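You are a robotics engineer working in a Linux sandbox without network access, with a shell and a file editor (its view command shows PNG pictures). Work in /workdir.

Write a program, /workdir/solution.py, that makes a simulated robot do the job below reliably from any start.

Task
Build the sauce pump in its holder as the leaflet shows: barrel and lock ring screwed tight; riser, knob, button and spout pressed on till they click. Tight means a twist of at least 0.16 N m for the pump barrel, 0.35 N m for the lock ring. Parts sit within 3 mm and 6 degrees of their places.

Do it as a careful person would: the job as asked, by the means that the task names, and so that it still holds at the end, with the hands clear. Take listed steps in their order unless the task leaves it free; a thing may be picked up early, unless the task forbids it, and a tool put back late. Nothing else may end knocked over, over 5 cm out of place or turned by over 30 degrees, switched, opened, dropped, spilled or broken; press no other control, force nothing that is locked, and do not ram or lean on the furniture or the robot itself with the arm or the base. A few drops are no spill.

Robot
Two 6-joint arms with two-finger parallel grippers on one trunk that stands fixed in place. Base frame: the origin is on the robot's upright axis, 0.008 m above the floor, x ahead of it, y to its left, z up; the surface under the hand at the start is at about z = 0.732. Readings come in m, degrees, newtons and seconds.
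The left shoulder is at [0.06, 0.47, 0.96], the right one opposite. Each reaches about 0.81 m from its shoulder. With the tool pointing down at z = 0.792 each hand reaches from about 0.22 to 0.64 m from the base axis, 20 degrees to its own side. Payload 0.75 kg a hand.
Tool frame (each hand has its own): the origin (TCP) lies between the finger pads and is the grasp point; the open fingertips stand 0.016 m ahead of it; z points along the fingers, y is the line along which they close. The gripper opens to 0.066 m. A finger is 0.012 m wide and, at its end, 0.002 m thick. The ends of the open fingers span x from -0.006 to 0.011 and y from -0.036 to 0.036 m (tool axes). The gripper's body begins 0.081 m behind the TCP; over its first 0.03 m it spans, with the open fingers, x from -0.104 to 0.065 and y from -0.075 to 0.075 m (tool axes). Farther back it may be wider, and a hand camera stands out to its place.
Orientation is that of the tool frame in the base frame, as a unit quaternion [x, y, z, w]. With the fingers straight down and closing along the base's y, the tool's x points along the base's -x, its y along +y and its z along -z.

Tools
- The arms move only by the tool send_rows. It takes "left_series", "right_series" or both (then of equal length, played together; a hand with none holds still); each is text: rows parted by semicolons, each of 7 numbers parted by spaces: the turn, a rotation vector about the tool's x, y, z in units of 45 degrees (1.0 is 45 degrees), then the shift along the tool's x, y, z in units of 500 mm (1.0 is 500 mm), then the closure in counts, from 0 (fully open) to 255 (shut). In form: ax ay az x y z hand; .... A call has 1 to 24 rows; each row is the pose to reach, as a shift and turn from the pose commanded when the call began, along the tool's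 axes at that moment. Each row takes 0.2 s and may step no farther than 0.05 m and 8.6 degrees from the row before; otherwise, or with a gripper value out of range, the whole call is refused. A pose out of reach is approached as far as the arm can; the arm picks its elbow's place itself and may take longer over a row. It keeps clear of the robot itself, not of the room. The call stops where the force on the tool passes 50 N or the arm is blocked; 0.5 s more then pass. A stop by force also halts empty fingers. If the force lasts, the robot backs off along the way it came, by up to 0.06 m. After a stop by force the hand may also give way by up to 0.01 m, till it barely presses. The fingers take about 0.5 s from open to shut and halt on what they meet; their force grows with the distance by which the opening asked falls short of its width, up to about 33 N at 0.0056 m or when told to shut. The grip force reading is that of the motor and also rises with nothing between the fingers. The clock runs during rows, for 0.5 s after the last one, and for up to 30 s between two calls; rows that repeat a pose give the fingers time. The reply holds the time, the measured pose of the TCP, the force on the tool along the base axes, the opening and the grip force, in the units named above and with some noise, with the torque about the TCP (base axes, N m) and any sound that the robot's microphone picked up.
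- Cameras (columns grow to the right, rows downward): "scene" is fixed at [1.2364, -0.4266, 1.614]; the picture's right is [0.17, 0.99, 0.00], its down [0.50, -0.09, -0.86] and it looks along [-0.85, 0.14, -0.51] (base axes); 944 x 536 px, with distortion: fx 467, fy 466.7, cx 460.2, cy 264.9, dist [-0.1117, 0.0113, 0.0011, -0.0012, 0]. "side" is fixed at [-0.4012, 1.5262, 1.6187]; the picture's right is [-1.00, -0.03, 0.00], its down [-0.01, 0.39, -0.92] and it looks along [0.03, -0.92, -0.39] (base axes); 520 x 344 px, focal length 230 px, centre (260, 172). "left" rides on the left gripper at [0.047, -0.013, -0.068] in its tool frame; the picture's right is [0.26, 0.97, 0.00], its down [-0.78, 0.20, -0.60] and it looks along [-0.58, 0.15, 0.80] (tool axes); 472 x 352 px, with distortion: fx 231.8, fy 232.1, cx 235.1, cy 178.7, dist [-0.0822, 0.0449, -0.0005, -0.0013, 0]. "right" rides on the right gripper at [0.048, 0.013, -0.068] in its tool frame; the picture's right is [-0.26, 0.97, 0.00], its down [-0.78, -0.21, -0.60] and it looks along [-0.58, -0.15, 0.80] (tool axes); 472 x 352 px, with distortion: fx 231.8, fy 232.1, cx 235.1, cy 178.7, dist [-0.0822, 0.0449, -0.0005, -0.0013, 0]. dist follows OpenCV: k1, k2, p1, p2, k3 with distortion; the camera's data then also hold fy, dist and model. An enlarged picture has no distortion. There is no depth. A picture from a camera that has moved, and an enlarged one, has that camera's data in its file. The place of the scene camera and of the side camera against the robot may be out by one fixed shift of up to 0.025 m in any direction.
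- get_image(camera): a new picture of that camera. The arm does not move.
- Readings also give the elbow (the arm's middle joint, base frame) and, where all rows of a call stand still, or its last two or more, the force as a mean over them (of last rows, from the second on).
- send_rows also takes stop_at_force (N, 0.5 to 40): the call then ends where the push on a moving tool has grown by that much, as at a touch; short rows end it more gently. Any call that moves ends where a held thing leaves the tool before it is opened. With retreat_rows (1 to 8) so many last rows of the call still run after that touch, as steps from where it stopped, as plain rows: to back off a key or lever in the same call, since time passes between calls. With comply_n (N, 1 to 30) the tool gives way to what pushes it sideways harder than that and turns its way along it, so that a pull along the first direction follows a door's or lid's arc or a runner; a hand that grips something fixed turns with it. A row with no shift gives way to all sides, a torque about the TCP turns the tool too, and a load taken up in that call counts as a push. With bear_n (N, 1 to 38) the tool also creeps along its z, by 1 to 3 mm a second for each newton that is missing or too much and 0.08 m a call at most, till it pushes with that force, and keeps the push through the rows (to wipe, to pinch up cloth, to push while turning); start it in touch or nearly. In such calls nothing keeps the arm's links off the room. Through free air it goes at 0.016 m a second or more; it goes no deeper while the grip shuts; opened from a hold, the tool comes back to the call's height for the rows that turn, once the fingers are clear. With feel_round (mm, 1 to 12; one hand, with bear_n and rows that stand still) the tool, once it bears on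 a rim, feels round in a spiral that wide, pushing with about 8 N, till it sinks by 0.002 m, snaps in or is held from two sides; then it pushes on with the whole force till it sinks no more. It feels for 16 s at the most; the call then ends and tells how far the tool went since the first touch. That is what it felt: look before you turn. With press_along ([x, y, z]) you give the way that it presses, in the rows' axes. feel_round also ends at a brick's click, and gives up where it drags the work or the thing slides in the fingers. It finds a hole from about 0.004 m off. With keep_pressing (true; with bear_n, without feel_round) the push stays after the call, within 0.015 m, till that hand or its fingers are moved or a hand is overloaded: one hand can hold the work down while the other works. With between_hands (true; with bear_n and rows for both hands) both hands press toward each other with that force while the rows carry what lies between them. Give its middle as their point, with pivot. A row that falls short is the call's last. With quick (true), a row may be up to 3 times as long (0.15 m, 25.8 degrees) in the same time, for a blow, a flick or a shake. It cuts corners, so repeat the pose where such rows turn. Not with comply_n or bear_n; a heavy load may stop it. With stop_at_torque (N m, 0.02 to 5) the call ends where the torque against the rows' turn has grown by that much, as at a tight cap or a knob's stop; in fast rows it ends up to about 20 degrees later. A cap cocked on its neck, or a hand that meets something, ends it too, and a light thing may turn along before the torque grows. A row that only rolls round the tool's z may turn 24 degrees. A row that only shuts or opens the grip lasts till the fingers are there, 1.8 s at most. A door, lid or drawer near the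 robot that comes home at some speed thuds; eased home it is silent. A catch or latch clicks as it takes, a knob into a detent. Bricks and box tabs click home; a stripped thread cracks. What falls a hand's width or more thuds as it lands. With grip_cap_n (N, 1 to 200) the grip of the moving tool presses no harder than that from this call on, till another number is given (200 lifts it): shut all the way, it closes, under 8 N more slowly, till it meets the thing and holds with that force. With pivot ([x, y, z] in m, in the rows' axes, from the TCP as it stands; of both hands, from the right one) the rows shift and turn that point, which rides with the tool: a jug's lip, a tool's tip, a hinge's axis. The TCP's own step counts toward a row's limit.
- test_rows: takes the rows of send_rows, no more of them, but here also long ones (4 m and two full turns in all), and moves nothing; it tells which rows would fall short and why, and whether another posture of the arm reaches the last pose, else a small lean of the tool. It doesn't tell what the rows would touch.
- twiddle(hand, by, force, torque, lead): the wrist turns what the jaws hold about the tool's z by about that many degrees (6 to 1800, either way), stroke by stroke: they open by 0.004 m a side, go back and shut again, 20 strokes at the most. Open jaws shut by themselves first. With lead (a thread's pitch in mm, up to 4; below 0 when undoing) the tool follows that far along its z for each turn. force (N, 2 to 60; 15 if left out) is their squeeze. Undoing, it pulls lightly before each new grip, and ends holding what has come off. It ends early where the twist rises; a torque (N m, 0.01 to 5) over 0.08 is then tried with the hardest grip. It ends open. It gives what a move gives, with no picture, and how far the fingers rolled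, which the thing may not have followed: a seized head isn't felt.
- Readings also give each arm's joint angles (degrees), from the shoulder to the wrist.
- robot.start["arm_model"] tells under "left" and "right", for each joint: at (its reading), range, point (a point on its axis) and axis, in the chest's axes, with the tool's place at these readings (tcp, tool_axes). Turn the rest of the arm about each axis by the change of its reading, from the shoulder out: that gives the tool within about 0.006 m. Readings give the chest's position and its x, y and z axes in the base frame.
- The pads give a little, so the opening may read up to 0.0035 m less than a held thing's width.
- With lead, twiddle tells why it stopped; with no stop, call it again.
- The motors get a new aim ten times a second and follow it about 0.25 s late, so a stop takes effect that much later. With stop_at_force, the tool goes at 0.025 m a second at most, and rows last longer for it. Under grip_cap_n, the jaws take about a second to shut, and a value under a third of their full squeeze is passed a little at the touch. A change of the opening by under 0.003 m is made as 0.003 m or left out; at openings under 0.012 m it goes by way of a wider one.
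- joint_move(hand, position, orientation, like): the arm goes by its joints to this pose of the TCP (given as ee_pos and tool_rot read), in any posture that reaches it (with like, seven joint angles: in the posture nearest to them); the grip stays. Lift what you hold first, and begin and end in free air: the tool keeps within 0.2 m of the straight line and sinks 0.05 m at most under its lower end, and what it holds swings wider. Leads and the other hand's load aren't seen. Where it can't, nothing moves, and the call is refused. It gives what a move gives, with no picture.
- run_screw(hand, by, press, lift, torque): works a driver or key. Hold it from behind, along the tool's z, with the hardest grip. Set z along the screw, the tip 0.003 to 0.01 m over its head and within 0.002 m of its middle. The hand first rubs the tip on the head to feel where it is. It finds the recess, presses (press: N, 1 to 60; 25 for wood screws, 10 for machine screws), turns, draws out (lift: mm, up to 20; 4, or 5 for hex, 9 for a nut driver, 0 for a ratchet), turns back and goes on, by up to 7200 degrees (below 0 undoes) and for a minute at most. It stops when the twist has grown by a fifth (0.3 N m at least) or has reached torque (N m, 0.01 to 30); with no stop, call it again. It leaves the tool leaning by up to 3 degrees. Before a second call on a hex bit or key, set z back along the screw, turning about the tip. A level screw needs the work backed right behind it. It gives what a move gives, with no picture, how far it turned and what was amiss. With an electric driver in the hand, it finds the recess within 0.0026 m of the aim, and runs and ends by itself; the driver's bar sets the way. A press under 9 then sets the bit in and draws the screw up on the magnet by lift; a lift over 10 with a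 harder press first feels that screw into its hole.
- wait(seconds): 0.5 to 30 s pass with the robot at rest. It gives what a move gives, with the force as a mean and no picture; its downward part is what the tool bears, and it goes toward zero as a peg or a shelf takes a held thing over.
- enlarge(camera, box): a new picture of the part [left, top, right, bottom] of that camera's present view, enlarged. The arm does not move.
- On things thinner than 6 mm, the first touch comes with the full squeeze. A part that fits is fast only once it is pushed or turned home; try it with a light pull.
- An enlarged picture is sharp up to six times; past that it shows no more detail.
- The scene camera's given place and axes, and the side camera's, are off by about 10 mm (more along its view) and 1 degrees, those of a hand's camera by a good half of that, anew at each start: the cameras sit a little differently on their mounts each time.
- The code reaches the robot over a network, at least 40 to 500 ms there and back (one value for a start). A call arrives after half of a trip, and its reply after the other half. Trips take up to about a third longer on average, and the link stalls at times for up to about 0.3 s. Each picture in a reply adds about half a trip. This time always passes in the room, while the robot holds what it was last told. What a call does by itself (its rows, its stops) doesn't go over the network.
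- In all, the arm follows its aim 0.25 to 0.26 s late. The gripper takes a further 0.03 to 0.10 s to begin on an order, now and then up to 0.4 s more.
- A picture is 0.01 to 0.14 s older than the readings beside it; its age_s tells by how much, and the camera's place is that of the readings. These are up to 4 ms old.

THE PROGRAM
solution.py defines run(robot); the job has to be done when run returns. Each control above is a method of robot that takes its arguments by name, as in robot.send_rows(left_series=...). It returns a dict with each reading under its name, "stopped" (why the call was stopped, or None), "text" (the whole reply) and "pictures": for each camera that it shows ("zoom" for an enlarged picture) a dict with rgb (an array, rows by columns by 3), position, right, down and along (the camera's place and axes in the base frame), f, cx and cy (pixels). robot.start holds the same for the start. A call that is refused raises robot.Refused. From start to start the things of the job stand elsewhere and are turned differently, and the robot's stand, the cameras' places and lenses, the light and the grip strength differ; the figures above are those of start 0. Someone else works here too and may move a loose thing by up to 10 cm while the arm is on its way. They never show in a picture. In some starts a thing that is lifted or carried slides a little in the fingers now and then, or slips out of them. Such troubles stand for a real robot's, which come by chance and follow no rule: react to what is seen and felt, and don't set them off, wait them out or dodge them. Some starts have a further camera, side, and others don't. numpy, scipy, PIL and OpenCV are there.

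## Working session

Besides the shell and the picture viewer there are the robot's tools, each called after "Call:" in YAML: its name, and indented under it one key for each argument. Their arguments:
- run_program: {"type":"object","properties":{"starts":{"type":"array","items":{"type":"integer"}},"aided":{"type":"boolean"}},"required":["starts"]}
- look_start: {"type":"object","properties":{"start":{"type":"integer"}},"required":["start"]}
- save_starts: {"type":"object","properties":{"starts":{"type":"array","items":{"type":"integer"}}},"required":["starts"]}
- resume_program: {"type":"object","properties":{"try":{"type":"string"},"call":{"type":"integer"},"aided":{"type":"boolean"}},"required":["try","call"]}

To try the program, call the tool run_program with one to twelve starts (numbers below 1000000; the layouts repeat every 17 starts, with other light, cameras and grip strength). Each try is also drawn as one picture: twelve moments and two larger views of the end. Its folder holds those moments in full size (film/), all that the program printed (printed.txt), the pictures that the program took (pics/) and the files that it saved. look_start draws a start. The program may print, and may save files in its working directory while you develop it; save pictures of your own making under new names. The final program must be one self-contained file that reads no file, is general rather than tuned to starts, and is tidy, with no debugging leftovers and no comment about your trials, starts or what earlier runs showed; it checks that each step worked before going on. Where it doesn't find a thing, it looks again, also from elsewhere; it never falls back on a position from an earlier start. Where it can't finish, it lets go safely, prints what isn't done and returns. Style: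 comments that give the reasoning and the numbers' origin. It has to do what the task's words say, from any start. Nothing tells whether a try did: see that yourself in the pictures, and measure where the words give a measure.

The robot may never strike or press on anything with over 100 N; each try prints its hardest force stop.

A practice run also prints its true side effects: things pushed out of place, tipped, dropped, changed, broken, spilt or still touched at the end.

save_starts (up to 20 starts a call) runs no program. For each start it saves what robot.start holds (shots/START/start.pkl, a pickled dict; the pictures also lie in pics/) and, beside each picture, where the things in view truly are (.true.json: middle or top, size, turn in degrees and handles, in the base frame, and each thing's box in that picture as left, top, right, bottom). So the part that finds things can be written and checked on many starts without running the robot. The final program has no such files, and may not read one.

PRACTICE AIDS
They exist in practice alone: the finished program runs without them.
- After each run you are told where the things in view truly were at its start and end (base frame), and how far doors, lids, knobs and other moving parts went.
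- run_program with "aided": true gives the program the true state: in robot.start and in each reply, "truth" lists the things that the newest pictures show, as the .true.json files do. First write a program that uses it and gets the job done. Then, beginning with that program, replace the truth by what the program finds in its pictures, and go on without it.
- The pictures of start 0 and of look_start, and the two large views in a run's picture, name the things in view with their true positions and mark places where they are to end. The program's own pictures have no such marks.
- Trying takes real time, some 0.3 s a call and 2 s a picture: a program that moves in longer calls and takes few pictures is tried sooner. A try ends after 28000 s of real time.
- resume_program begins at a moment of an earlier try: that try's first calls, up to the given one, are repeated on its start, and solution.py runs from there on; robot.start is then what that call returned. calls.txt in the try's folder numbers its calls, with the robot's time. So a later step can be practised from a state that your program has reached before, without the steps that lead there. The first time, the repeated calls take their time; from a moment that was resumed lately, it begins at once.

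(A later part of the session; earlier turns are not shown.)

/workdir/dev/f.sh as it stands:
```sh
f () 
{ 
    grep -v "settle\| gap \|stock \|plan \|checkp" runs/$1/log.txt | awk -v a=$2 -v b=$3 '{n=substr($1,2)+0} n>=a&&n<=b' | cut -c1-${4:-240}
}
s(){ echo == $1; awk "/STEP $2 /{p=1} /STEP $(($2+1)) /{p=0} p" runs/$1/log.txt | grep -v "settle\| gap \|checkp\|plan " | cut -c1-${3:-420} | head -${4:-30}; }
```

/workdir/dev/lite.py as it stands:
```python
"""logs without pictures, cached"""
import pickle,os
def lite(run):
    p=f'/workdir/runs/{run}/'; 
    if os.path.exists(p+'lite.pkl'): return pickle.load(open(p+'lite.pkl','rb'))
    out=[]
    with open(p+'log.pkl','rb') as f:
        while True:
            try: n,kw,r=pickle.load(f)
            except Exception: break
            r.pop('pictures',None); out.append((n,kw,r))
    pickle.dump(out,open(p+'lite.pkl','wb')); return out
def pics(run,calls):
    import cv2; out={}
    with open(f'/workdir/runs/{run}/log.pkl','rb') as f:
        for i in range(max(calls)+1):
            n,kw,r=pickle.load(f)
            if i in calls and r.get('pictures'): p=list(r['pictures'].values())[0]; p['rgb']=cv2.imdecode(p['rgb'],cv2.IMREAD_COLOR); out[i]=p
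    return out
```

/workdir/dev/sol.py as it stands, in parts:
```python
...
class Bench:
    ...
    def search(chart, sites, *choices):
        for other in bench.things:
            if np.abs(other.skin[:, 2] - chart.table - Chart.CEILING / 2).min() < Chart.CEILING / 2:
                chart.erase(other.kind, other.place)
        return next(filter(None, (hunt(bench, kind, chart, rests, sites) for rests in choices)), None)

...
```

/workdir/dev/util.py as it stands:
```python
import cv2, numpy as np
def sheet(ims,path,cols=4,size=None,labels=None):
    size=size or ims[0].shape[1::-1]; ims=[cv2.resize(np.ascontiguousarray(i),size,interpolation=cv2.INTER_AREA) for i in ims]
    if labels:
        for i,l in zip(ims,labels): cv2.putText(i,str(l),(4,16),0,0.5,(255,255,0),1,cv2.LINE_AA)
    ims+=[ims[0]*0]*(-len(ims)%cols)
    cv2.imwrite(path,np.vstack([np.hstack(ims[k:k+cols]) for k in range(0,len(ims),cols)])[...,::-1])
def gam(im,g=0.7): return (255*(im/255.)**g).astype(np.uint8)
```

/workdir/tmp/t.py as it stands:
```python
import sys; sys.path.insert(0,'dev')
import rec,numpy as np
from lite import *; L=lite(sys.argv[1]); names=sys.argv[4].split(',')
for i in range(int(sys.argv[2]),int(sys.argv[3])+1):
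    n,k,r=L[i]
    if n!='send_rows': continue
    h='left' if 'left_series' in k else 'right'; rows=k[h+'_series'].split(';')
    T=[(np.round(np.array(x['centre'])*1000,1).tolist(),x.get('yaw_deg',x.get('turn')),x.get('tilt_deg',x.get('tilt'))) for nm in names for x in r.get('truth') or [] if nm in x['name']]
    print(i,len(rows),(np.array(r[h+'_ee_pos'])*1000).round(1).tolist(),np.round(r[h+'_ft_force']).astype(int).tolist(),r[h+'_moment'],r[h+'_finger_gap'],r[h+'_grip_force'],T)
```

```bash
cd /workdir && . dev/f.sh; f 050_start79 483 640 300 | head -50; s 050_start94 6 260 50; cat dev/collect.py; cat dev/off.py
```

```text
[483]  in hand 0.46 [ 0.04  0.92 -0.62] [-0.83  2.93  0.  ] 0.0081
[483] hold right lean 24 [ 0.51 -0.16  0.9 ] goal [ 32.  27.  85.  10.  45. 141.]
[485]  in hand 0.48 [1.17 1.78 1.68] [-0.01  0.93  0.11] 0.0081
[485] hold right lean 23 [ 0.5  -0.16  0.9 ] goal [ 33.  27.  85.   9.  46. 142.]
[487]  in hand 0.39 [1.76 1.66 0.41] [0.87 0.32 0.39] 0.0081
[489]  mouth 0.6 [-0.07 -0.06  0.61]
[507]  path (0.2 0.9 56.4 F1) (0.9 -0.3 52.6 F1) (-0.1 -0.1 48.9 F1) (0.1 1.2 45.1 F2) (-0.7 1.0 39.6 F2) (1.0 1.0 36.6 F1) (0.5 -0.2 32.0 F1) (-0.4 1.2 26.8 F2) (1.2 1.5 23.0 F2) (-0.1 2.1 20.8 F2) (-0.5 2.8 19.0 F2) (0.4 2.9 17.2 F3) (-0.3 3.1 17.0 F4) (-0.1 3.3 16.8 F4) (-0.3 3.3 16.5 F5)
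[514]  path (0.5 3.2 16.9 F5) (0.5 2.8 17.4 F6) (0.2 3.5 17.3 F6) (0.4 3.6 16.2 F5) (0.1 2.3 15.8 F5) (0.1 3.0 15.1 F5) (0.5 1.1 14.4 F3)
[522]  path (0.4 2.4 13.8 F4) (-0.7 1.9 12.2 F4) (-0.0 3.8 11.1 F6) (-0.4 3.6 10.8 F2) (-1.8 1.1 6.3 F2) (-2.1 2.5 2.9 F2) (-1.7 2.6 -0.6 F2) (-1.3 2.5 -4.7 F1)
[522]  release [([0.496, -0.176, 0.87], -112.0, 45, [0.82, 0.92])]
[526]  after 0.51 [ 0.75 -2.61 -0.83] [ 1.22 -3.18  0.  ] [([0.372, -0.28, 0.752], -121.0, 88, [0.726, 0.778])]
[526] STEP 7 rod guide
[526] hold left lean 0 [0.41 0.17 0.76] pick [ 41.  38.  93.   0.  49. 149.]
[529]  hover 0.67 [-0.62 -0.36 -0.27] [ 0.08 -0.11  0.  ]
[533]  in hand 0.65 [-0.19  0.77  0.34] [ 0.26 -0.1  -0.  ] 0.0208
[533] hold left lean 0 [0.38 0.   0.76] put [ 55.  59.  52.   0.  70. 135.]
[535]  in hand 0.64 [ 0.04 -0.    0.  ] [-0.09 -0.08 -0.  ] 0.0208
[543]  path (0.6 -0.5 23.2 F2) (0.2 -0.0 19.3 F1) (-1.2 0.2 13.1 F2) (0.4 0.5 8.8 F3) (-1.1 0.9 2.8 F2) (1.1 -0.5 -0.6 F4) (1.2 -0.6 -0.6 F5) (1.3 -0.8 -0.6 F7)
[546] hold right lean 5 [0.38 0.   0.76] pick [ 58.  59.  51.  -5.  70. -85.]
[551]  hover 0.68 [ 1.62 -0.88 -0.04] [0.03 0.21 0.  ]
[555]  in hand 0.64 [-0.14 -0.11  0.01] [ 0.55 -0.19  0.05] 0.0208
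[555] hold right lean 5 [ 0.51 -0.15  0.88] goal [ 34.  41.  61.   3.  73. 139.]
[558]  in hand 0.61 [-0.13 -0.06  0.1 ] [-0.39  0.21 -0.03] 0.0208
[560]  mouth 0.53 [-0.15 -0.04 -0.3 ]
[581]  path (0.6 -0.2 59.4 F-1) (1.2 0.3 58.8 F2) (-0.5 0.1 53.9 F3) (0.5 0.0 50.4 F-0) (0.0 0.2 46.2 F1) (0.1 -0.1 42.1 F3) (0.2 0.7 39.2 F3) (-0.5 -1.2 34.5 F-2) (0.6 -0.2 31.8 F2) (-0.3 -1.1 25.9 F-1) (0.7 -0.4 21.3 F2) (0.2 -0.0 17.8 F2) (-0.2 -1.1 14.0 F3) (1.6 0.0 10.8 F2) (0.0 -0.6 7.1 F2) (-
[581]  path 
[581]  release [([0.513, -0.149, 0.863], 99.0, 0, [0.851, 0.875])]
[585]  after 0.65 [ 0.42  0.46 -0.05] [ 0.13 -0.06 -0.  ] [([0.512, -0.149, 0.863], 99.0, 0, [0.851, 0.875])]
[585] STEP 8 pump lid
[585] ASIDE pump knob
[585] hold right lean 22 [ 0.64 -0.15  0.76] pick [29. 66. 40.  1. 52. -2.]
[589]  hover 0.64 [ 0.24 -0.33 -0.8 ] [-0.09 -1.47 -0.  ]
[593]  in hand 0.62 [-0.17 -0.14  0.3 ] [ 0.02 -0.08 -0.01] 0.0408
[593] hold right lean 20 [ 0.38 -0.01  0.76] put [ 62.  60.  51. -21.  72. 104.]
[593]  travel lack 0.08
[595]  in hand 0.64 [ 0.03 -0.02 -0.01] [-0.11 -0.06  0.04] 0.0408
[603]  path (-0.6 -1.8 14.8 F0) (0.5 1.3 13.0 F2) (0.1 0.3 9.4 F3) (-0.2 0.8 5.3 F2) (0.4 2.0 2.6 F2) (0.9 0.8 0.7 F3) (1.1 1.8 0.5 F4) (1.2 1.7 0.3 F10)
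[606] hold right lean 0 [ 0.36 -0.25  0.75] pick [ 36.  29. 114.   1.  37.   9.]
[609]  hover 0.51 [ 4.59  1.08 -0.01] [-0.15 -0.17  0.82]
[609] hold right lean 1 [ 0.36 -0.25  0.75] pick [ 35.  29. 115.   1.  37.   8.]
[611]  hover 0.5 [-0.13 -0.18 -0.08] [-0.08 -0.01  0.09]
[615]  in hand 0.48 [ 0.52 -0.19 -0.36] [-0.13 -0.4   4.13] 0.0016
[615] hold right lean 0 [ 0.44 -0.15  0.86] goal [ 40.  34.  78.  -0.  69. -43.]
[617]  in hand 0.39 [ 0.53 -0.22  0.2 ] [-0.72  0.29 -0.35] 0.0016
[619]  mouth 0.59 [0.42 0.93 1.1 ]
== 050_start94
[446] STEP 6 piston
[446] hold right lean 10 [0.29 0.05 0.82] pick [ 63.  51.  55.  10.  71. 103.]
[448]  hover 0.53 [ 0.25 -0.16 -0.69] [-0.34 -0.31 -0.  ]
[452]  in hand 0.3 [0.11 0.58 0.99] [-1.11  0.63 -0.2 ] 0.0049
[452] hold right lean 10 [ 0.46 -0.05  0.89] goal [  48.   44.   55.   -5.   73. -146.]
[455]  in hand 0.32 [-0.1   1.37  1.35] [-1.71  2.38 -0.32] 0.0049
[455] hold right lean 8 [ 0.46 -0.05  0.89] goal [  47.   45.   53.   -2.   75. -148.]
[457]  in hand 0.28 [0.14 0.65 0.03] [-1.26  2.6  -0.28] 0.0049
[457] hold right lean 6 [ 0.46 -0.05  0.89] goal [  46.   46.   50.    1.   78. -149.]
[459]  in hand 0.27 [0.55 0.33 1.09] [-0.8   2.65 -0.25] 0.0049
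[459] hold right lean 5 [ 0.46 -0.05  0.89] goal [  46.   48.   47.    1.   81. -118.]
[461]  in hand 0.31 [-0.22 -0.24 10.16] [ 4.13 -7.71  0.77] 0.0049
[461] hold right lean 10 [ 0.46 -0.06  0.9 ] goal [ 44.  43.  54.   6.  75. 148.]
[464]  in hand 0.37 [-0.25  0.32  1.56] [0.75 3.34 0.09] 0.0049
[464] hold right lean 6 [ 0.46 -0.06  0.91] goal [ 45.  45.  49.   3.  80. 150.]
[466]  in hand 0.37 [0.74 0.34 2.35] [-0.69  0.18 -0.07] 0.0049
[466] hold right lean 6 [ 0.46 -0.06  0.91] goal [ 45.  45.  49.   4.  81. 150.]
[468]  in hand 0.42 [-3.75 -1.29 10.8 ] [0.42 0.18 0.04] 0.0049
[468] hold right lean 6 [ 0.31 -0.16  0.85] put [ 48.  19. 107.   7.  55.  74.]
[470]  in hand 0.55 [-1.95 -0.52  3.03] [0.09 0.6  0.01] 0.0049
[470] hold right lean 5 [ 0.31 -0.16  0.85] put [ 49.  19. 107.   6.  56.  75.]
[472]  in hand 0.59 [-0.08 -0.    0.26] [ 0.02 -0.01  0.  ] 0.0049
[486]  path (1.4 0.8 21.6 F1) (1.3 0.8 19.4 F2) (0.5 1.1 16.9 F3) (1.4 -0.0 14.5 F2) (0.8 0.7 12.2 F1) (1.0 1.1 9.7 F2) (1.0 0.9 7.0 F2) (0.8 1.1 4.4 F2) (1.2 1.1 2.1 F2) (0.8 0.7 -0.1 F2) (0.9 1.2 -1.5 F2) (0.8 1.2 -1.7 F4) (0.8 1.3 -1.7 F4) (0.8 1.3 -1.7 F6)
[489] hold right lean 10 [ 0.31 -0.16  0.82] pick [ 46.  24. 106.  12.  54.  64.]
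[491]  hover 0.56 [ 1.02  1.5  -0.32] [0.3  0.31 0.  ]
[496]  in hand 0.38 [-0.05  0.48  1.38] [-1.06  0.26 -0.19] 0.008
[496] hold right lean 10 [ 0.46 -0.05  0.89] goal [  48.   43.   56.   -4.   72. -151.]
[499]  in hand 0.34 [1.03 0.86 1.85] [-0.84  0.07 -0.15] 0.008
[499] TROUBLE it keeps shifting [([0.461, -0.051, 0.918], -148.0, 1, [0.865, 0.972])] 
[499] hold right lean 10 [ 0.46 -0.05  0.9 ] goal [  48.   42.   57.   -3.   71. -151.]
[501]  in hand 0.32 [-1.49 -0.66  0.28] [0.89 0.15 0.15] 0.008
[503]  mouth 0.58 [-0.38 -1.57 -0.68]
[516]  path (-0.3 -0.8 56.8 F-5) (0.5 -0.3 51.2 F3) (-1.3 -0.6 43.2 F2) (0.4 -0.0 39.6 F1) (-0.4 0.2 32.3 F3) (-1.1 -0.6 25.3 F0) (-0.5 -0.1 18.7 F1) (-0.8 -0.3 14.6 F0) (2.1 1.8 14.6 F9) (2.1 1.7 14.6 F9)
[534]  path (1.2 2.4 14.5 F11) (2.7 2.1 14.4 F13) (1.7 3.2 14.3 F13) (2.0 2.5 14.3 F14) (2.5 2.2 14.4 F8) (1.2 2.7 14.4 F8) (1.7 1.0 14.3 F5) (2.4 4.2 14.1 F12) (2.0 3.2 13.8 F12) (2.5 2.2 14.3 F8) (1.4 2.5 14.3 F8) (2.0 1.7 13.9 F9) (3.5 2.9 14.0 F12) (0.9 1.
[534]  path 
[535] TROUBLE it does not go in [([0.46, -0.051, 0.914], -148.0, 0, [0.861, 0.967])] 
[535] hold right lean 10 [ 0.46 -0.05  0.9 ] goal [  48.   43.   56.   -4.   72. -151.]
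[537]  in hand 0.35 [ 0.45 -0.09  0.71] [-2.09  1.11 -0.37] 0.008
[537] hold right lean 9 [ 0.46 -0.05  0.9 ] goal [  47.   42.   57.   -1.   72. -153.]
[539]  in hand 0.38 [-4.68 -1.19 10.09] [0.54 0.97 0.03] 0.008
[539] hold right lean 8 [ 0.46 -0.06  0.91] goal [  46.   44.   52.   -1.   76. -153.]
[541]  in hand 0.45 [-0.06 -0.01  1.32] [ 0.12 -0.23  0.03] 0.008
[543]  mouth 0.57 [ 0.44 -0.1  -0.06]
[560]  path (-0.0 0.6 56.1 F3) (0.5 0.6 53.7 F1) (-1.1 -0.7 44.5 F-4) (-0.1 0.4 40.9 F2) (-0.0 0.4 32.5 F1) (0.0 0.5 26.8 F-1) (0.5 0.7 24.5 F2) (0.5 0.7 24.5 F1) (0.2 -0.7 18.4 F2) (-0.5 0.5 11.4 F-0) (0.4 -0.1 7.0 F-0) (1.3 1.6 2.0 F5) (2.4 2.6 1.8 F13) (2.3
[560]  release [([0.463, -0.05, 0.857], -148.0, 3, [0.803, 0.911])]
[564]  after 0.6 [0.16 0.04 0.22] [-0.21 -0.02 -0.  ] [([0.46, -0.051, 0.856], -148.0, 0, [0.803, 0.909])]
"""dev/collect.py RUN: replays and saves each Bench.measure / measure_grip situation to fits.pkl"""
import sys,copy; sys.path.insert(0,'/workdir/dev')
from replay import *
run=sys.argv[1]; out=[]; GG={}
def lean(v): v=copy.copy(v); v.__dict__.pop('edges',None); v.arm=None; return v
def patch(G,R):
    GG['G']=G; m0,g0=G['Bench'].measure,G['measure_grip']
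    def measure(b,t,spread,count=2):
        before=t.place; s=m0(b,t,spread,count)
        out.append(dict(where=sys._getframe(1).f_code.co_name,call=R.calls,kind=t.kind,before=before,after=t.place,views=[lean(v) for v in t.views[-count:]],spread=spread,hiders=b.hiders(t),share=s,truth=R.latest,table=b.table)); return s
    def grip(b):
        before=b.grip; t=b.held
        try: g0(b)
        finally: out.append(dict(where='grip',call=R.calls,kind=t.kind,before=before,after=b.grip,views=[lean(t.views[-1])],hiders=b.hiders(t),truth=R.latest,table=b.table))
    G['Bench'].measure,G['measure_grip']=measure,grip
first=int(re.search(r'\[(\d+)\] checkpoint stock',open(f'/workdir/runs/{run}/log.txt').read())[1])
replay(run,[99999],patch,first)
rec.save_state(out,f'/workdir/runs/{run}/fits.pkl',GG['G']); print(run,len(out),out[-1]['call'])
"""offline: arms and views of a logged survey"""
import sys,pickle,os,glob,json,time; sys.path.insert(0,'/workdir/dev')
from sol import *
from util import *
import rec
def raw(run):
    L=rec.load(run)
    class R: start=L[0][2]
    arms={n:Arm(R,n) for n in('left','right')}; views=[]
    for n,kw,r in L[1:]:
        if n=='send_rows':
            for a in arms.values(): a.read(r)
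        if n=='get_image' and len(views)<32:
            a=arms[kw['camera']]; v=View(r['pictures'][a.name],a); v.before=a.motors.copy(); v.age=r['pictures'][a.name].get('age_s'); v.truth=r.get('truth',[]); views.append(v)
    return list(arms.values()),views,L
def survey(run):
    arms,views,L=raw(run); c=run+'/cal.pkl'
    if not os.path.exists(c):
        t,m=calibrate(arms,views,0.738); pickle.dump((t,[(a.offset,a.mount) for a in arms]),open(c,'wb'))
    t,cal=pickle.load(open(c,'rb'))
    for a,(o,m) in zip(arms,cal): a.offset,a.mount=o,m
    for v in views: v.locate()
    truth={}
    for v in views:
        for x in v.truth: 
            if not any(n==x['name'] and length(np.array(c)-x['centre'])<.012 for n,c in truth): truth[(x['name'],tuple(x['centre']))]=x
    return arms,views,t,list(truth.values())
def chart(run,views,t):
    f=run+'/chart.pkl'
    if not os.path.exists(f):
        d=Chart(views,t,(.18,-.75),(.86,.72)); d.views=None; del d.edges; pickle.dump(d,open(f,'wb'))
    c=pickle.load(open(f,'rb')); c.views=views; return c
def state(run,name='state.pkl'):
    import sol
    class U(pickle.Unpickler):
        def persistent_load(s,k): return {**rec._names(vars(sol)),'robot':None}[k]
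    S=U(open(f'{run}/{name}','rb')).load()
    for a in S['b'].arms: a.__dict__.setdefault('gain',np.ones(6))
    return S
def overlay(v,things,hiders=(),scale=1,g=0.7,cols=((0,255,255),(255,0,255),(255,255,0))):
    im=cv2.resize(gam(v.rgb,g),None,fx=scale,fy=scale,interpolation=cv2.INTER_CUBIC)
    for (sh,P),c in zip(things,cols*9):
        for p in Sighting(v,sh,P,[np.eye(4)],hiders).pixels: cv2.circle(im,tuple(np.round(((p+0.5)*scale-0.5)*8).astype(int)),8,c,-1,cv2.LINE_AA,3)
    return im
def fits(run):
    import sol
    class U(pickle.Unpickler):
        def persistent_load(s,k): return {**rec._names(vars(sol)),'robot':None}[k]
    return U(open(f'/workdir/runs/{run}/fits.pkl','rb')).load()
```

```bash
cd /workdir && cat src/h_fit.py; export OMP_NUM_THREADS=1; (for r in 79 94 90 66 67; do python3 dev/collect.py 050_start$r; done > tmp/c1.log 2>&1 &) ; (for r in 76 78 71 74 75; do python3 dev/collect.py 050_start$r; done > tmp/c2.log 2>&1 &)
```

```text
# ---------------------------------------------------------------- fitting shapes to pictures

def edge_field(rgb, blur=0.7):
    """Per pixel the colour gradient as a vector of doubled angle, so that both senses of an edge count alike."""
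    # The root evens out the contrast on black and on white parts.
    shades = cv2.GaussianBlur(np.sqrt(rgb.astype(np.float32) + 4), (0, 0), blur)
    gx, gy = (cv2.Sobel(shades, cv2.CV_32F, dx, 1 - dx, scale=1 / 8) for dx in (1, 0))
    field = np.dstack([(gx * gx - gy * gy).sum(-1), (2 * gx * gy).sum(-1)])
    return field / np.sqrt(np.hypot(field[..., :1], field[..., 1:]) + 1e-9)


def outlined(view, point):
    """The view with only the edges of the patches in which edges crowd. That outlines a spring, whose own are mostly glints."""
    def disc(width):
        return cv2.getStructuringElement(cv2.MORPH_ELLIPSE, (int(width * view.focal[0] / length(view.eye - point)) | 1,) * 2)

    strength, result = np.linalg.norm(view.edges, axis=-1), copy(view)
    busy = cv2.morphologyEx(cv2.GaussianBlur(strength / (strength + 0.5), (0, 0), 1), cv2.MORPH_CLOSE, disc(1.2 * MM))
    result.edges = edge_field(np.dstack([256 * cv2.morphologyEx(busy, cv2.MORPH_OPEN, disc(4 * MM)) ** 2] * 3), 1.5)
    return result


def sample(image, pixels):
    """Values of an image at an array of rows by columns by 2 pixels."""
    return cv2.remap(image, pixels.astype(np.float32), None, cv2.INTER_LINEAR)


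def glint(view, middle):
    """How much the brightest small spot stands out within a ball, as the logarithm of a ratio. Steel mirrors the lamps."""
    grid = np.stack(np.meshgrid(*[np.linspace(-9.6, 9.6, 49) * MM] * 2), -1)
    pixels = view.project(middle) + grid * view.focal / ((middle - view.eye) @ view.place[:3, 2])
    light = np.log(sample(view.rgb, pixels).min(-1) + 25.0)
    bars = np.ones((1, 13)), np.ones((13, 1)), np.eye(9), np.eye(9)[::-1]
    spots = np.min([cv2.morphologyEx(light, cv2.MORPH_TOPHAT, bar.astype(np.uint8)) for bar in bars], axis=0)
    return spots[np.hypot(*grid.T) < 5.2 * MM].max()


class Sighting:
    """The lines of a shape that one view should show, and how their pixels move when the shape moves."""

    def __init__(self, view, shape, place, moves, hiders):
        self.view = view
        eye = apply(inverse(place), view.eye)
        self.pixel = length(eye - shape.middle) / view.focal[0]
        points, tangents = shape.lines(eye, max(shape.radius / 25, 2.5 * self.pixel))
        keep = np.nonzero(view.contains(view.project(apply(place, points)), 4))[0]
        for other, its_place in [(shape, place), *view.hiders, *hiders]:
            back = inverse(its_place)
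            keep = keep[~other.hides(apply(back @ place, points[keep]), apply(back, view.eye))]
        self.points, self.tangents = points[keep], tangents[keep]
        self.follow(place, moves)

    def follow(self, place, moves):
        view, points = self.view, apply(place, self.points)
        self.pixels = view.project(points)
        ahead = unit(view.project(points + 0.1 * MM * self.tangents @ place[:3, :3].T) - self.pixels)
        self.across = np.c_[-ahead[:, 1], ahead[:, 0]]
        self.doubled = np.c_[self.across[:, 0] ** 2 - self.across[:, 1] ** 2, 2 * self.across.prod(1)]
        self.slopes = np.stack([view.project(apply(move, points)) - self.pixels for move in moves], -1) * 100

    def support(self, changes, blur):
        """For each change of pose, how well the lines then lie on edges, give or take blur (metres)."""
        field = self.view.edges
        strength = np.hypot(field[..., :1], field[..., 1:])
        field = cv2.GaussianBlur(field / (strength + 0.3), (0, 0), max(blur / self.pixel, 0.5))
        every = slice(None, None, len(self.points) // 150 + 1)
        pixels = self.pixels[every] + np.einsum("pak,ck->cpa", self.slopes[every], changes)
        return (sample(field, pixels) * self.doubled[every]).sum(-1).mean(-1)

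    def edges_near(self, reach):
        """Edges met across each line within reach (pixels): their offsets and how sure each is (0 to 1)."""
        offsets = np.arange(-reach - 3, reach + 3.1, 0.75)
        field = sample(self.view.edges, self.pixels[:, None] + offsets[:, None] * self.across[:, None])
        along = (field * self.doubled[:, None]).sum(-1)
        strength = np.maximum(along - 1.2 * np.sqrt(np.maximum((field ** 2).sum(-1) - along ** 2, 0)), 0)
        before, here, after = strength[:, :-2], strength[:, 1:-1], strength[:, 2:]
        # Sharpening leaves weak echoes beside each strong edge.
        strongest = cv2.dilate(here, np.ones((1, 9)))
        sure = (here > before) * (here >= after) * here ** 2 / (here ** 2 + 0.15 * strongest ** 2 + 0.012)
        shift = 0.375 * (after - before) / np.maximum(2 * here - before - after, 1e-6)
        return offsets[1:-1] + np.clip(shift, -0.4, 0.4), sure


def fit(shape, place, views, spread, frame=None, hiders=(), search=True):
    """The pose near place that best lays the shape's lines on the views' edges, and the share of lines met.

    spread says how far off place may be along (mm) and about (degrees) the axes of frame.
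    """
    frame = pose(position=apply(place, shape.middle)) if frame is None else frame
    spread = np.r_[np.array(spread[:3]) * MM, np.radians(spread[3:])]

    def moved(change):
        return frame @ pose(rot(change[3:] * spread[3:]), change[:3] * spread[:3]) @ inverse(frame)

    def look(change):
        seen = [Sighting(view, shape, moved(change) @ place, moves, hiders) for view in views]
        return [sighting for sighting in seen if len(sighting.points) >= 8]

    moves, change = [moved(0.01 * step) for step in np.eye(6)], np.zeros(6)
    sightings = look(change)
    if not sightings:
        return place, 0.0
    width = max(spread[:3].max(), spread[3:].max() * shape.radius)
    if search:
        # Random poses, drawn ever closer round the best ones so far.
        chance, best = np.random.default_rng(0), np.zeros((1, 6))
        for scale in (1, 0.4, 0.16):
            changes = best[chance.integers(len(best), size=1200)] + scale * chance.normal(size=(1200, 6))
            support = sum(sighting.support(changes, 0.2 * scale * width) for sighting in sightings)
            best = changes[np.argsort(-support * np.exp(-0.01 * (changes ** 2).sum(1)))[:8]]
        change, width = best[0], 0.25 * width
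        sightings = look(change) or sightings
    # The cameras' places are known to a millimetre only, so each view but the last may shift by about that much.
    state = np.r_[change, np.zeros(2 * len(sightings))]
    for tolerance in (width, width / 2, width / 4, 0, 0, 0, 0):
        information, pull, met = np.eye(len(state)), -state, []
        for k, sighting in enumerate(sightings):
            own, play = np.r_[:6, 6 + 2 * k, 7 + 2 * k], (sighting is not sightings[-1]) * 0.7 * MM / sighting.pixel
            sighting.follow(moved(state[:6]) @ place, moves)
            sighting.pixels += play * state[own[6:]]
            # The shapes are measured to about 0.2 mm.
            sigma = max(max(tolerance, 0.25 * MM) / sighting.pixel, 0.9)
            offsets, sure = sighting.edges_near(3 * sigma)
            chances = sure * np.exp(-0.5 * (offsets / sigma) ** 2)
            total = chances.sum(1)
            slopes = np.c_[np.einsum("pak,pa->pk", sighting.slopes, sighting.across), play * sighting.across]
            # Neighbouring points err alike, so a view counts as 40 measurements at the most.
            weight = min(1, 40 / len(total)) / sigma ** 2 / (total + 0.15)
            information[np.ix_(own, own)] += slopes.T @ (slopes * (weight * total)[:, None])
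            pull[own] += slopes.T @ (weight * (chances * offsets).sum(1))
            met.append(chances.max(1))
        state = state + 1.2 * np.linalg.solve(information, pull)
    return moved(state[:6]) @ place, float(np.concatenate(met).mean())


def likeliest(shape, places, views, spread, frame=None, hiders=()):
    """The fit for which the most lines speak, beyond the fifth that chance may meet. Near ties go to the first pose."""
    fits = [fit(shape, place, views, spread, frame, hiders) for place in places]
    evidence = [(share - 0.2) * sum(len(Sighting(view, shape, place, [np.eye(4)], hiders).points) for view in views)
                for place, share in fits]
    evidence[0] += 0.2 * abs(evidence[0])
    return fits[np.argmax(evidence)]


def match(kind, places, views, spread, hiders):
    """The likeliest pose of a thing in close-ups, and the share of its lines that are met."""
    if kind is not SPRING or abs(places[0][2, 2]) > 0.7:
        return likeliest(kind.shape, places, views, spread, hiders=hiders)
    # A lying spring is placed by its outline, and proved by its coils, of whose many lines a smaller share is met.
    place = likeliest(SPRING_ENVELOPE, places, [outlined(view, places[0][:3, 3]) for view in views], spread, hiders=hiders)[0]
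    rolled = [place @ pose(rot_z(roll)) for roll in (0, 180)]
    return place, 1.4 * likeliest(SPRING_COILS, rolled, views, (1.5, 1.5, 1.5, 2, 2, 2), hiders=hiders)[1]
```

```bash
cd /workdir && pkill -f collect.py; sleep 1; pkill -f collect.py; sleep 1;  pkill -f collect.py; sleep 1; pkill -f collect.py; sleep 1; pkill -f collect.py; sed -i 's/def measure(b,t,spread,count=2):/def measure(b,t,spread,count=2,others=()):/; s/s=m0(b,t,spread,count)/s=m0(b,t,spread,count,others)/; s/hiders=b.hiders(t),truth=R.latest,table=b.table))$/hiders=b.hiders(t),truth=R.latest,table=b.table,gap=b.working.gap,width=b.width,clarity=getattr(t,"clarity",0)))/' dev/collect.py; export OMP_NUM_THREADS=1; ps aux | grep -c collect.py; (nohup sh -c 'for r in 79 90 66 67 75; do python3 dev/collect.py 050_start$r; done' > tmp/c1.log 2>&1 &) ; (nohup sh -c 'for r in 94 76 78 71 74; do python3 dev/collect.py 050_start$r; done' > tmp/c2.log 2>&1 &); cat tmp/pc.py; python3 tmp/pc.py 050_start79 353 357 387 399 440 526
```

```text
1
"""tmp/pc.py run call call ... -> tmp/a.png (the next picture at or after each call)"""
import sys; sys.path.insert(0,'dev')
from lite import *; from util import *
ims=[];lab=[];jobs={}
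for a in sys.argv[1:]:
    if '_' in a: run=a; L=lite(a); continue
    jobs.setdefault(run,[]).append(next(i for i in range(int(a),len(L)) if L[i][0] in('enlarge','get_image')))
for run,c in jobs.items():
    P=pics(run,c)
    for i in c: ims.append(gam(P[i]['rgb'],.75)); lab.append(f'{run[9:]}:{i}')
sheet(ims,'tmp/a.png',min(3,len(ims)),(472,352),lab)
```

View /workdir/tmp/a.png

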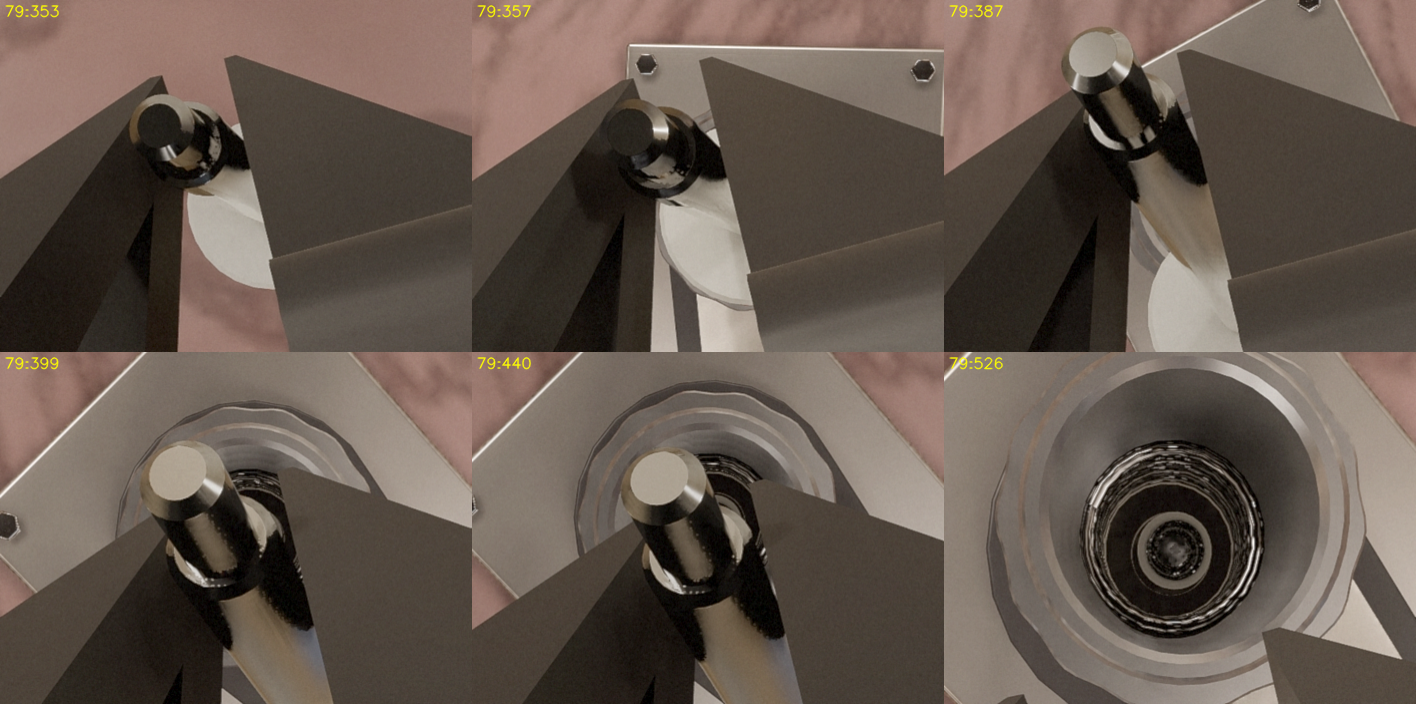

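```bash
cd /workdir && sleep 200; cat tmp/c1.log tmp/c2.log | grep "^050"; grep -H "in hand" runs/04[456]*/log.txt runs/050*/log.txt | python3 -c "
import sys,re
for l in sys.stdin:
    m=re.search(r'in hand (\S+) \[(.*?)\] \[(.*?)\]',l); a=[float(x) for x in m[2].split()]; b=[float(x) for x in m[3].split()]
    if max(map(abs,a))>3 or max(map(abs,b))>5: print(l[5:16],l.split(':',1)[1].strip())
" | head -50; . dev/f.sh; f 050_start76 60 290 200 | grep -v "path" | head -60
```

```text
050_start79 replay ended 1136 Lost('it does not show at its place')
050_start79 120 1134
050_start90 replay ended 481 Trouble('the pump barrel is nowhere to be seen')
050_start90 53 481
050_start94 97 1026
050_start76 replay ended 279 Trouble('the valve ball is nowhere to be seen')
050_start76 12 279
050_start78 replay ended 232 AssertionError((232, 'enlarge', 'send_rows'))
050_start78 18 217
050_start71 replay ended 327 AssertionError((327, 'enlarge', 'send_rows'))
050_start71 21 323
044_start44 [403]  in hand 0.31 [ 3.15 -0.16 -2.27] [-1.34 -3.51 -0.29] 0.0324
045_start49 [529]  in hand 0.56 [-0.71  0.07  5.34] [ 1.1  -0.54 -0.16] 0.0013
046_start61 [244]  in hand 0.55 [-2.88  0.73 -0.12] [ 0.39 21.77  0.49] 0.0536
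046_start61 [247]  in hand 0.42 [-3.89 -0.1   0.6 ] [ 0.15 37.56  0.62] 0.0536
046_start61 [851]  in hand 0.24 [ 0.52 -0.74 -7.93] [ 1.33 19.88 -0.23] 0.0302
046_start61 [854]  in hand 0.34 [0.95 1.49 3.91] [  0.95 -37.    -0.91] 0.0229
046_start64 [490]  in hand 0.53 [0.42 0.53 9.14] [ 2.77 -2.02  1.18] 0.0022
046_start65 [532]  in hand 0.38 [-1.84  1.04 12.44] [0.58 0.71 0.05] 0.0048
046_start65 [570]  in hand 0.42 [-1.37  0.46  8.37] [0.38 0.95 0.03] 0.0048
046_start68 [337]  in hand 0.37 [ 1.19 -0.16 -2.72] [0.2  7.88 0.06] 0.0319
046_start68 [339]  in hand 0.36 [-1.47  0.77  0.96] [ 1.11 -7.29 -0.03] 0.0319
046_start68 [341]  in hand 0.38 [ 0.98 -0.82 -0.96] [-0.19  7.92  0.18] 0.0319
046_start68 [343]  in hand 0.31 [-0.97  0.39  2.73] [-3.16 -9.14 -0.24] 0.0319
046_start68 [346]  in hand 0.38 [-2.09 -0.28 -0.91] [ 0.04 13.11 -0.42] 0.0319
046_start68 [348]  in hand 0.36 [ 2.53 -0.23 -0.17] [  1.79 -13.24   0.31] 0.0319
046_start70 [382]  in hand 0.36 [-0.03  0.46  2.95] [ 0.27 -5.73 -0.71] 0.0324
046_start72 [386]  in hand 0.49 [-2.46  0.09  0.82] [ 0.23 12.85 -0.22] 0.0162
046_start77 [427]  in hand 0.37 [0.74 0.33 0.2 ] [ 1.07 -5.23  0.05] 0.0322
050_start66 [454]  in hand 0.64 [ 2.77 -0.    4.63] [ 0.01 -1.49 -0.01] 0.0205
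050_start74 [389]  in hand 0.65 [-4.39  0.3  -3.11] [-0.42  0.59 -0.35] 0.0203
050_start78 [587]  in hand 0.29 [9.49 0.36 7.46] [  1.7  -38.78  -4.73] 0.0
050_start78 [703]  in hand 0.55 [ 3.17 -0.15  2.73] [-0.16 -0.93  0.17] 0.055
050_start78 [745]  in hand 0.53 [ 5.75 -0.04  5.72] [-0.19 -2.21  0.2 ] 0.055
050_start79 [387]  in hand 0.36 [-0.35  0.75  5.6 ] [-0.99  1.4  -0.68] 0.0081
050_start94 [189]  in hand 0.55 [-1.58 -0.19 -0.77] [-0.42  6.45  0.94] 0.0553
050_start94 [461]  in hand 0.31 [-0.22 -0.24 10.16] [ 4.13 -7.71  0.77] 0.0049
050_start94 [468]  in hand 0.42 [-3.75 -1.29 10.8 ] [0.42 0.18 0.04] 0.0049
050_start94 [470]  in hand 0.55 [-1.95 -0.52  3.03] [0.09 0.6  0.01] 0.0049
050_start94 [539]  in hand 0.38 [-4.68 -1.19 10.09] [0.54 0.97 0.03] 0.008
[69] calibrated 0.7331 8697
[73] examined pump lid [ 0.36 -0.25  0.74] 0.59 1.0 0.59
[77] examined holder [ 0.5  -0.05  0.74] 0.55 1.2 0.55
[81] examined drying board [ 0.59 -0.31  0.74] 0.6 1.5 0.6
[85] examined portion ring [ 0.37 -0.37  0.74] 0.52 0.1 0.52
[91] examined return spring [0.54 0.17 0.75] 0.4 -0.1 0.4
[95] examined return spring [0.42 0.1  0.74] 0.15 9.8 0.02
[99] examined pump barrel [0.41 0.09 0.76] 0.4 1.3 0.4
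[106] examined pump barrel [ 0.69 -0.27  0.76] 0.13 2.7 0.13
[111] examined riser pipe [ 0.7  -0.29  0.75] 0.49 -1.1 0.49
[115] examined spout [ 0.51 -0.33  0.74] 0.46 0.0 0.46
[119] examined valve ball [ 0.36 -0.37  0.75] 0.47 1.2 0.45
[123] examined valve ball [ 0.37 -0.37  0.75] 0.59 2.1 0.39
[130] examined valve ball [0.55 0.04 0.73] 0.27 6.8 0.0
[136] examined valve ball [ 0.37 -0.37  0.75] 0.51 1.6 0.42
[136] STEP 0 valve block
[136] hold right lean 0 [0.3  0.03 0.77] pick [ 65.  54.  60.   0.  66. -15.]
[140]  hover 0.67 [ 1.51  0.22 -0.1 ] [ 0.07 -0.08 -0.2 ]
[146]  in hand 0.6 [-0.62  0.29  0.33] [-0.19 -0.62  0.2 ] 0.0553
[146] hold right lean 1 [ 0.34 -0.11  0.77] put [ 52.  37.  94.  -1.  49. -38.]
[148]  in hand 0.61 [0.01 0.02 0.02] [0.06 0.03 0.  ] 0.0553
[160] hold right lean 20 [ 0.34 -0.11  0.76] pick [ 57.  48.  76. -11.  74. -28.]
[163]  hover 0.61 [ 1.7   0.59 -0.22] [0.45 0.16 0.21]
[167]  in hand 0.56 [0.14 0.27 0.23] [-0.29 -0.09  0.14] 0.0553
[167] hold right lean 20 [ 0.5  -0.02  0.77] goal [ 40.  64.  42.  18.  63. 122.]
[170]  in hand 0.6 [-0.1   0.07  0.11] [-0.11  0.15 -0.04] 0.0553
[172]  mouth 0.58 [ 1.17 -0.75 -1.47]
[183]  release [([0.512, -0.046, 0.755], -88.0, 0, [0.738, 0.772])]
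[187]  after 0.6 [-0.72  0.53  1.19] [-0.46  0.26 -0.14] [([0.512, -0.046, 0.755], -88.0, 0, [0.738, 0.772])]
[187] STEP 1 valve ball
[187] hold right lean 0 [ 0.37 -0.37  0.76] pick [ 18.  22. 127.   0.  31. -32.]
[189]  hover 0.72 [ 2.05  1.48 -0.42] [0. 0. 0.]
[193]  in hand 0.76 [ 0.63  0.28 -0.6 ] [0. 0. 0.] 0.0143
[193] hold right lean 10 [ 0.5  -0.02  0.79] goal [ 45.  66.  33.  -0.  72. 128.]
[195]  in hand 0.77 [-0.38 -0.14  0.62] [ 0. -0. -0.] 0.0143
[197]  mouth 0.58 [0.62 0.63 1.42]
[202]  release [([0.51, -0.02, 0.774], -169.0, 62, [0.76, 0.787])]
[206]  after 0.85 [ 0.14 -0.24  0.41] [0. 0. 0.] [([0.511, -0.018, 0.758], -169.0, 62, [0.744, 0.771])]
[206] STEP 2 valve ball
[279] examined valve ball [ 0.37 -0.38  0.75] 0.0 2.4 0.0
[279] Traceback (most recent call last):
[281] END 2 cpu 123 sim 702.0
```

```bash
cd /workdir && python3 tmp/pc.py 050_start76 75 77 172 050_start90 247 263 267; ls runs/050_start90/film | head -20
```

```text
00_0s.png
01_44s.png
02_90s.png
03_139s.png
04_242s.png
05_363s.png
06_456s.png
07_636s.png
08_878s.png
09_1087s.png
10_1280s.png
11_1442s.png
```

View /workdir/tmp/a.png

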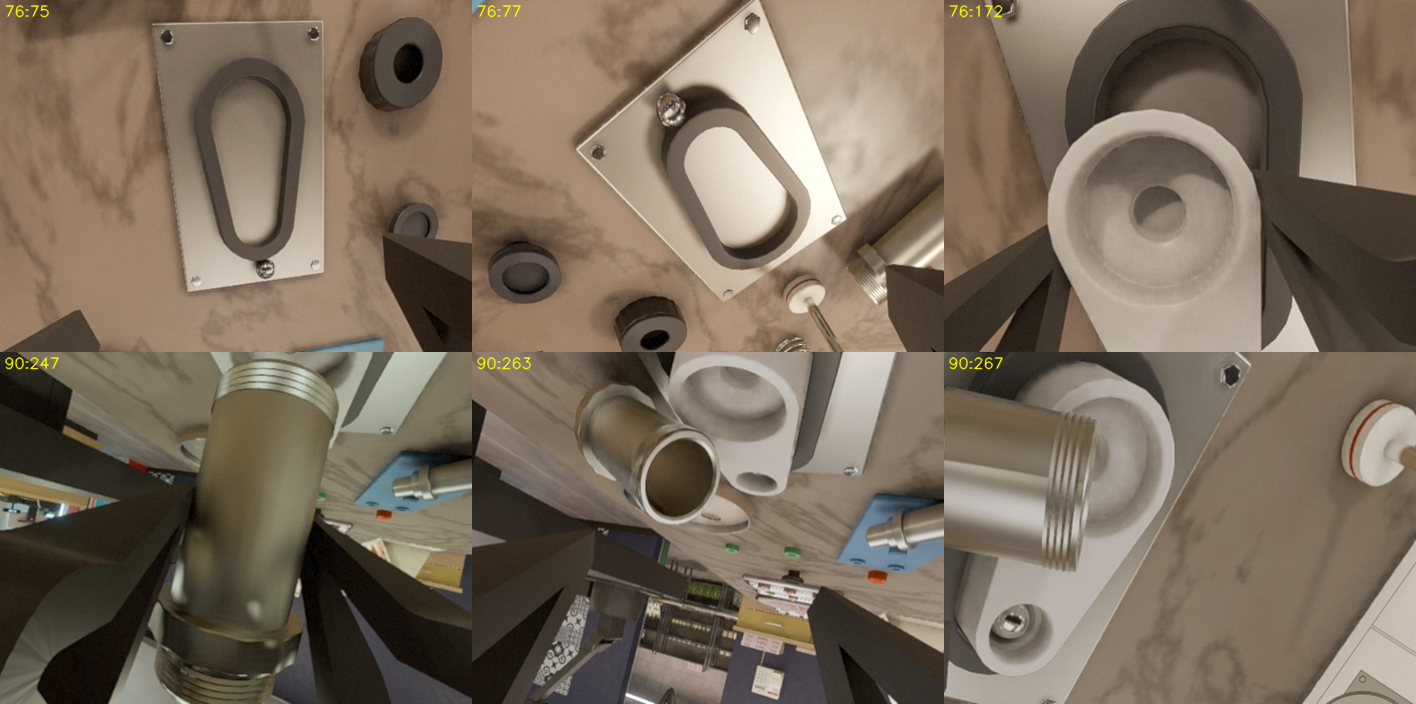

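```bash
cd /workdir && . dev/f.sh; f 050_start90 60 211 260 | grep -v "examined [^v]" | tail -42; python3 tmp/t.py 050_start90 190 264 "valve ball" | cut -c1-200 | grep ball | head -30
```

```text
[69] calibrated 0.7416 4521
[105] examined valve ball [0.53 0.05 0.75] 0.56 1.6 0.45
[111] examined valve ball [ 0.56 -0.12  0.76] 0.66 -0.6 0.66
[111] STEP 0 valve block
[111] ASIDE valve ball
[111] hold left lean 10 [0.52 0.05 0.77] pick [  43.   66.   35.   -3.   69. -161.]
[116]  hover 0.82 [-1.82  0.78 -0.35] [0. 0. 0.]
[124]  in hand 0.75 [ 0.62  0.8  -1.05] [-0. -0.  0.] 0.0142
[124] hold left lean 10 [0.4  0.22 0.76] put [ 31.  34. 102.  14.  47.  72.]
[127]  in hand 0.77 [ 0.23 -0.14 -0.5 ] [-0.  0.  0.] 0.0142
[136]  path (-2.4 -0.3 16.8 F1) (0.6 -1.1 13.6 F2) (0.3 -1.3 11.3 F2) (-0.4 -0.8 7.5 F2) (0.5 -1.0 5.0 F3) (-0.0 -0.7 1.6 F2) (0.1 -0.9 -0.8 F3) (0.0 -0.8 -0.9 F9) (0.0 -0.8 -0.9 F9)
[139] hold left lean 0 [0.59 0.29 0.77] pick [ 18.  55.  56.  -0.  68. -82.]
[142]  hover 0.65 [-0.12  0.12  0.52] [-0.25 -0.04  0.02]
[146]  in hand 0.6 [-0.2   0.24  0.45] [0.37 0.12 0.88] 0.0551
[146] hold left lean 0 [0.48 0.09 0.78] goal [ 42.  56.  52.  -0.  71. -47.]
[148]  in hand 0.64 [ 0.04 -0.03 -0.16] [-0.06  0.08  0.09] 0.0551
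[150]  mouth 0.57 [-0.29  0.33 -1.57]
[163]  path (0.8 -0.7 11.8 F0) (-0.2 0.2 8.3 F0) (0.8 -1.0 6.5 F1) (0.2 -0.7 5.0 F0) (0.2 -0.5 1.7 F0) (0.5 -1.2 0.7 F7) (0.4 -1.2 0.7 F2) (0.8 -1.3 0.2 F10)
[163]  release [([0.482, 0.066, 0.764], -90.0, 0, [0.747, 0.781])]
[167]  after 0.57 [1.19 0.82 0.67] [-0.13 -0.07 -0.51] [([0.482, 0.066, 0.764], -90.0, 0, [0.747, 0.781])]
[167] STEP 1 valve ball
[167] hold left lean 0 [0.4  0.22 0.76] pick [ 36.  33. 104.  -0.  43.  81.]
[169]  hover 0.66 [-0.61 -0.78 -0.25] [0. 0. 0.]
[173]  in hand 0.75 [-0.16  0.6   0.14] [0. 0. 0.] 0.0142
[173] hold left lean 0 [0.48 0.09 0.79] goal [ 42.  55.  53.  -0.  72. -92.]
[176]  in hand 0.77 [-0.3   0.04  0.35] [ 0.  0. -0.] 0.0142
[178]  mouth 0.57 [ 0.43 -1.3   0.59]
[183]  path (0.1 -0.3 4.1 F1) (-0.1 -1.3 1.3 F2) (1.9 0.7 -0.3 F0)
[183]  release [([0.484, 0.095, 0.784], 119.0, 2, [0.776, 0.792]), ([0.558, -0.12, 0.758], 167.0, 0, [0.75, 0.766])]
[187]  after 0.85 [0.77 0.36 1.28] [0. 0. 0.] [([0.483, 0.094, 0.767], 41.0, 49, [0.754, 0.78]), ([0.558, -0.12, 0.758], 167.0, 0, [0.75, 0.766])]
[187] STEP 2 valve ball
[187] hold right lean 10 [ 0.56 -0.13  0.77] pick [ 32.  61.  46.   7.  66. 135.]
[192]  hover 0.64 [-1.32  0.34 -0.42] [0. 0. 0.]
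[197]  in hand 0.74 [ 0.03 -0.45 -0.13] [0. 0. 0.] 0.0142
[197] hold right lean 16 [0.48 0.02 0.8 ] goal [ 49.  65.  34.   1.  66. 138.]
[199]  in hand 0.8 [ 0.19  0.05 -0.28] [0. 0. 0.] 0.0142
[201]  mouth 0.55 [-0.41 -0.52  1.47]
[207]  release [([0.48, 0.094, 0.767], 53.0, 58, [0.753, 0.78]), ([0.483, 0.027, 0.794], -178.0, 10, [0.785, 0.804])]
[211]  after 0.85 [-1.57  0.54  0.62] [0. 0. 0.] [([0.48, 0.094, 0.767], 53.0, 58, [0.753, 0.78]), ([0.48, 0.028, 0.767], 173.0, 50, [0.754, 0.78])]
[211] STEP 3 pump barrel
[211] ASIDE spout
[211] hold left lean 29 [0.57 0.12 0.77] pick [  42.   59.   54.  -30.   55. -106.]
```

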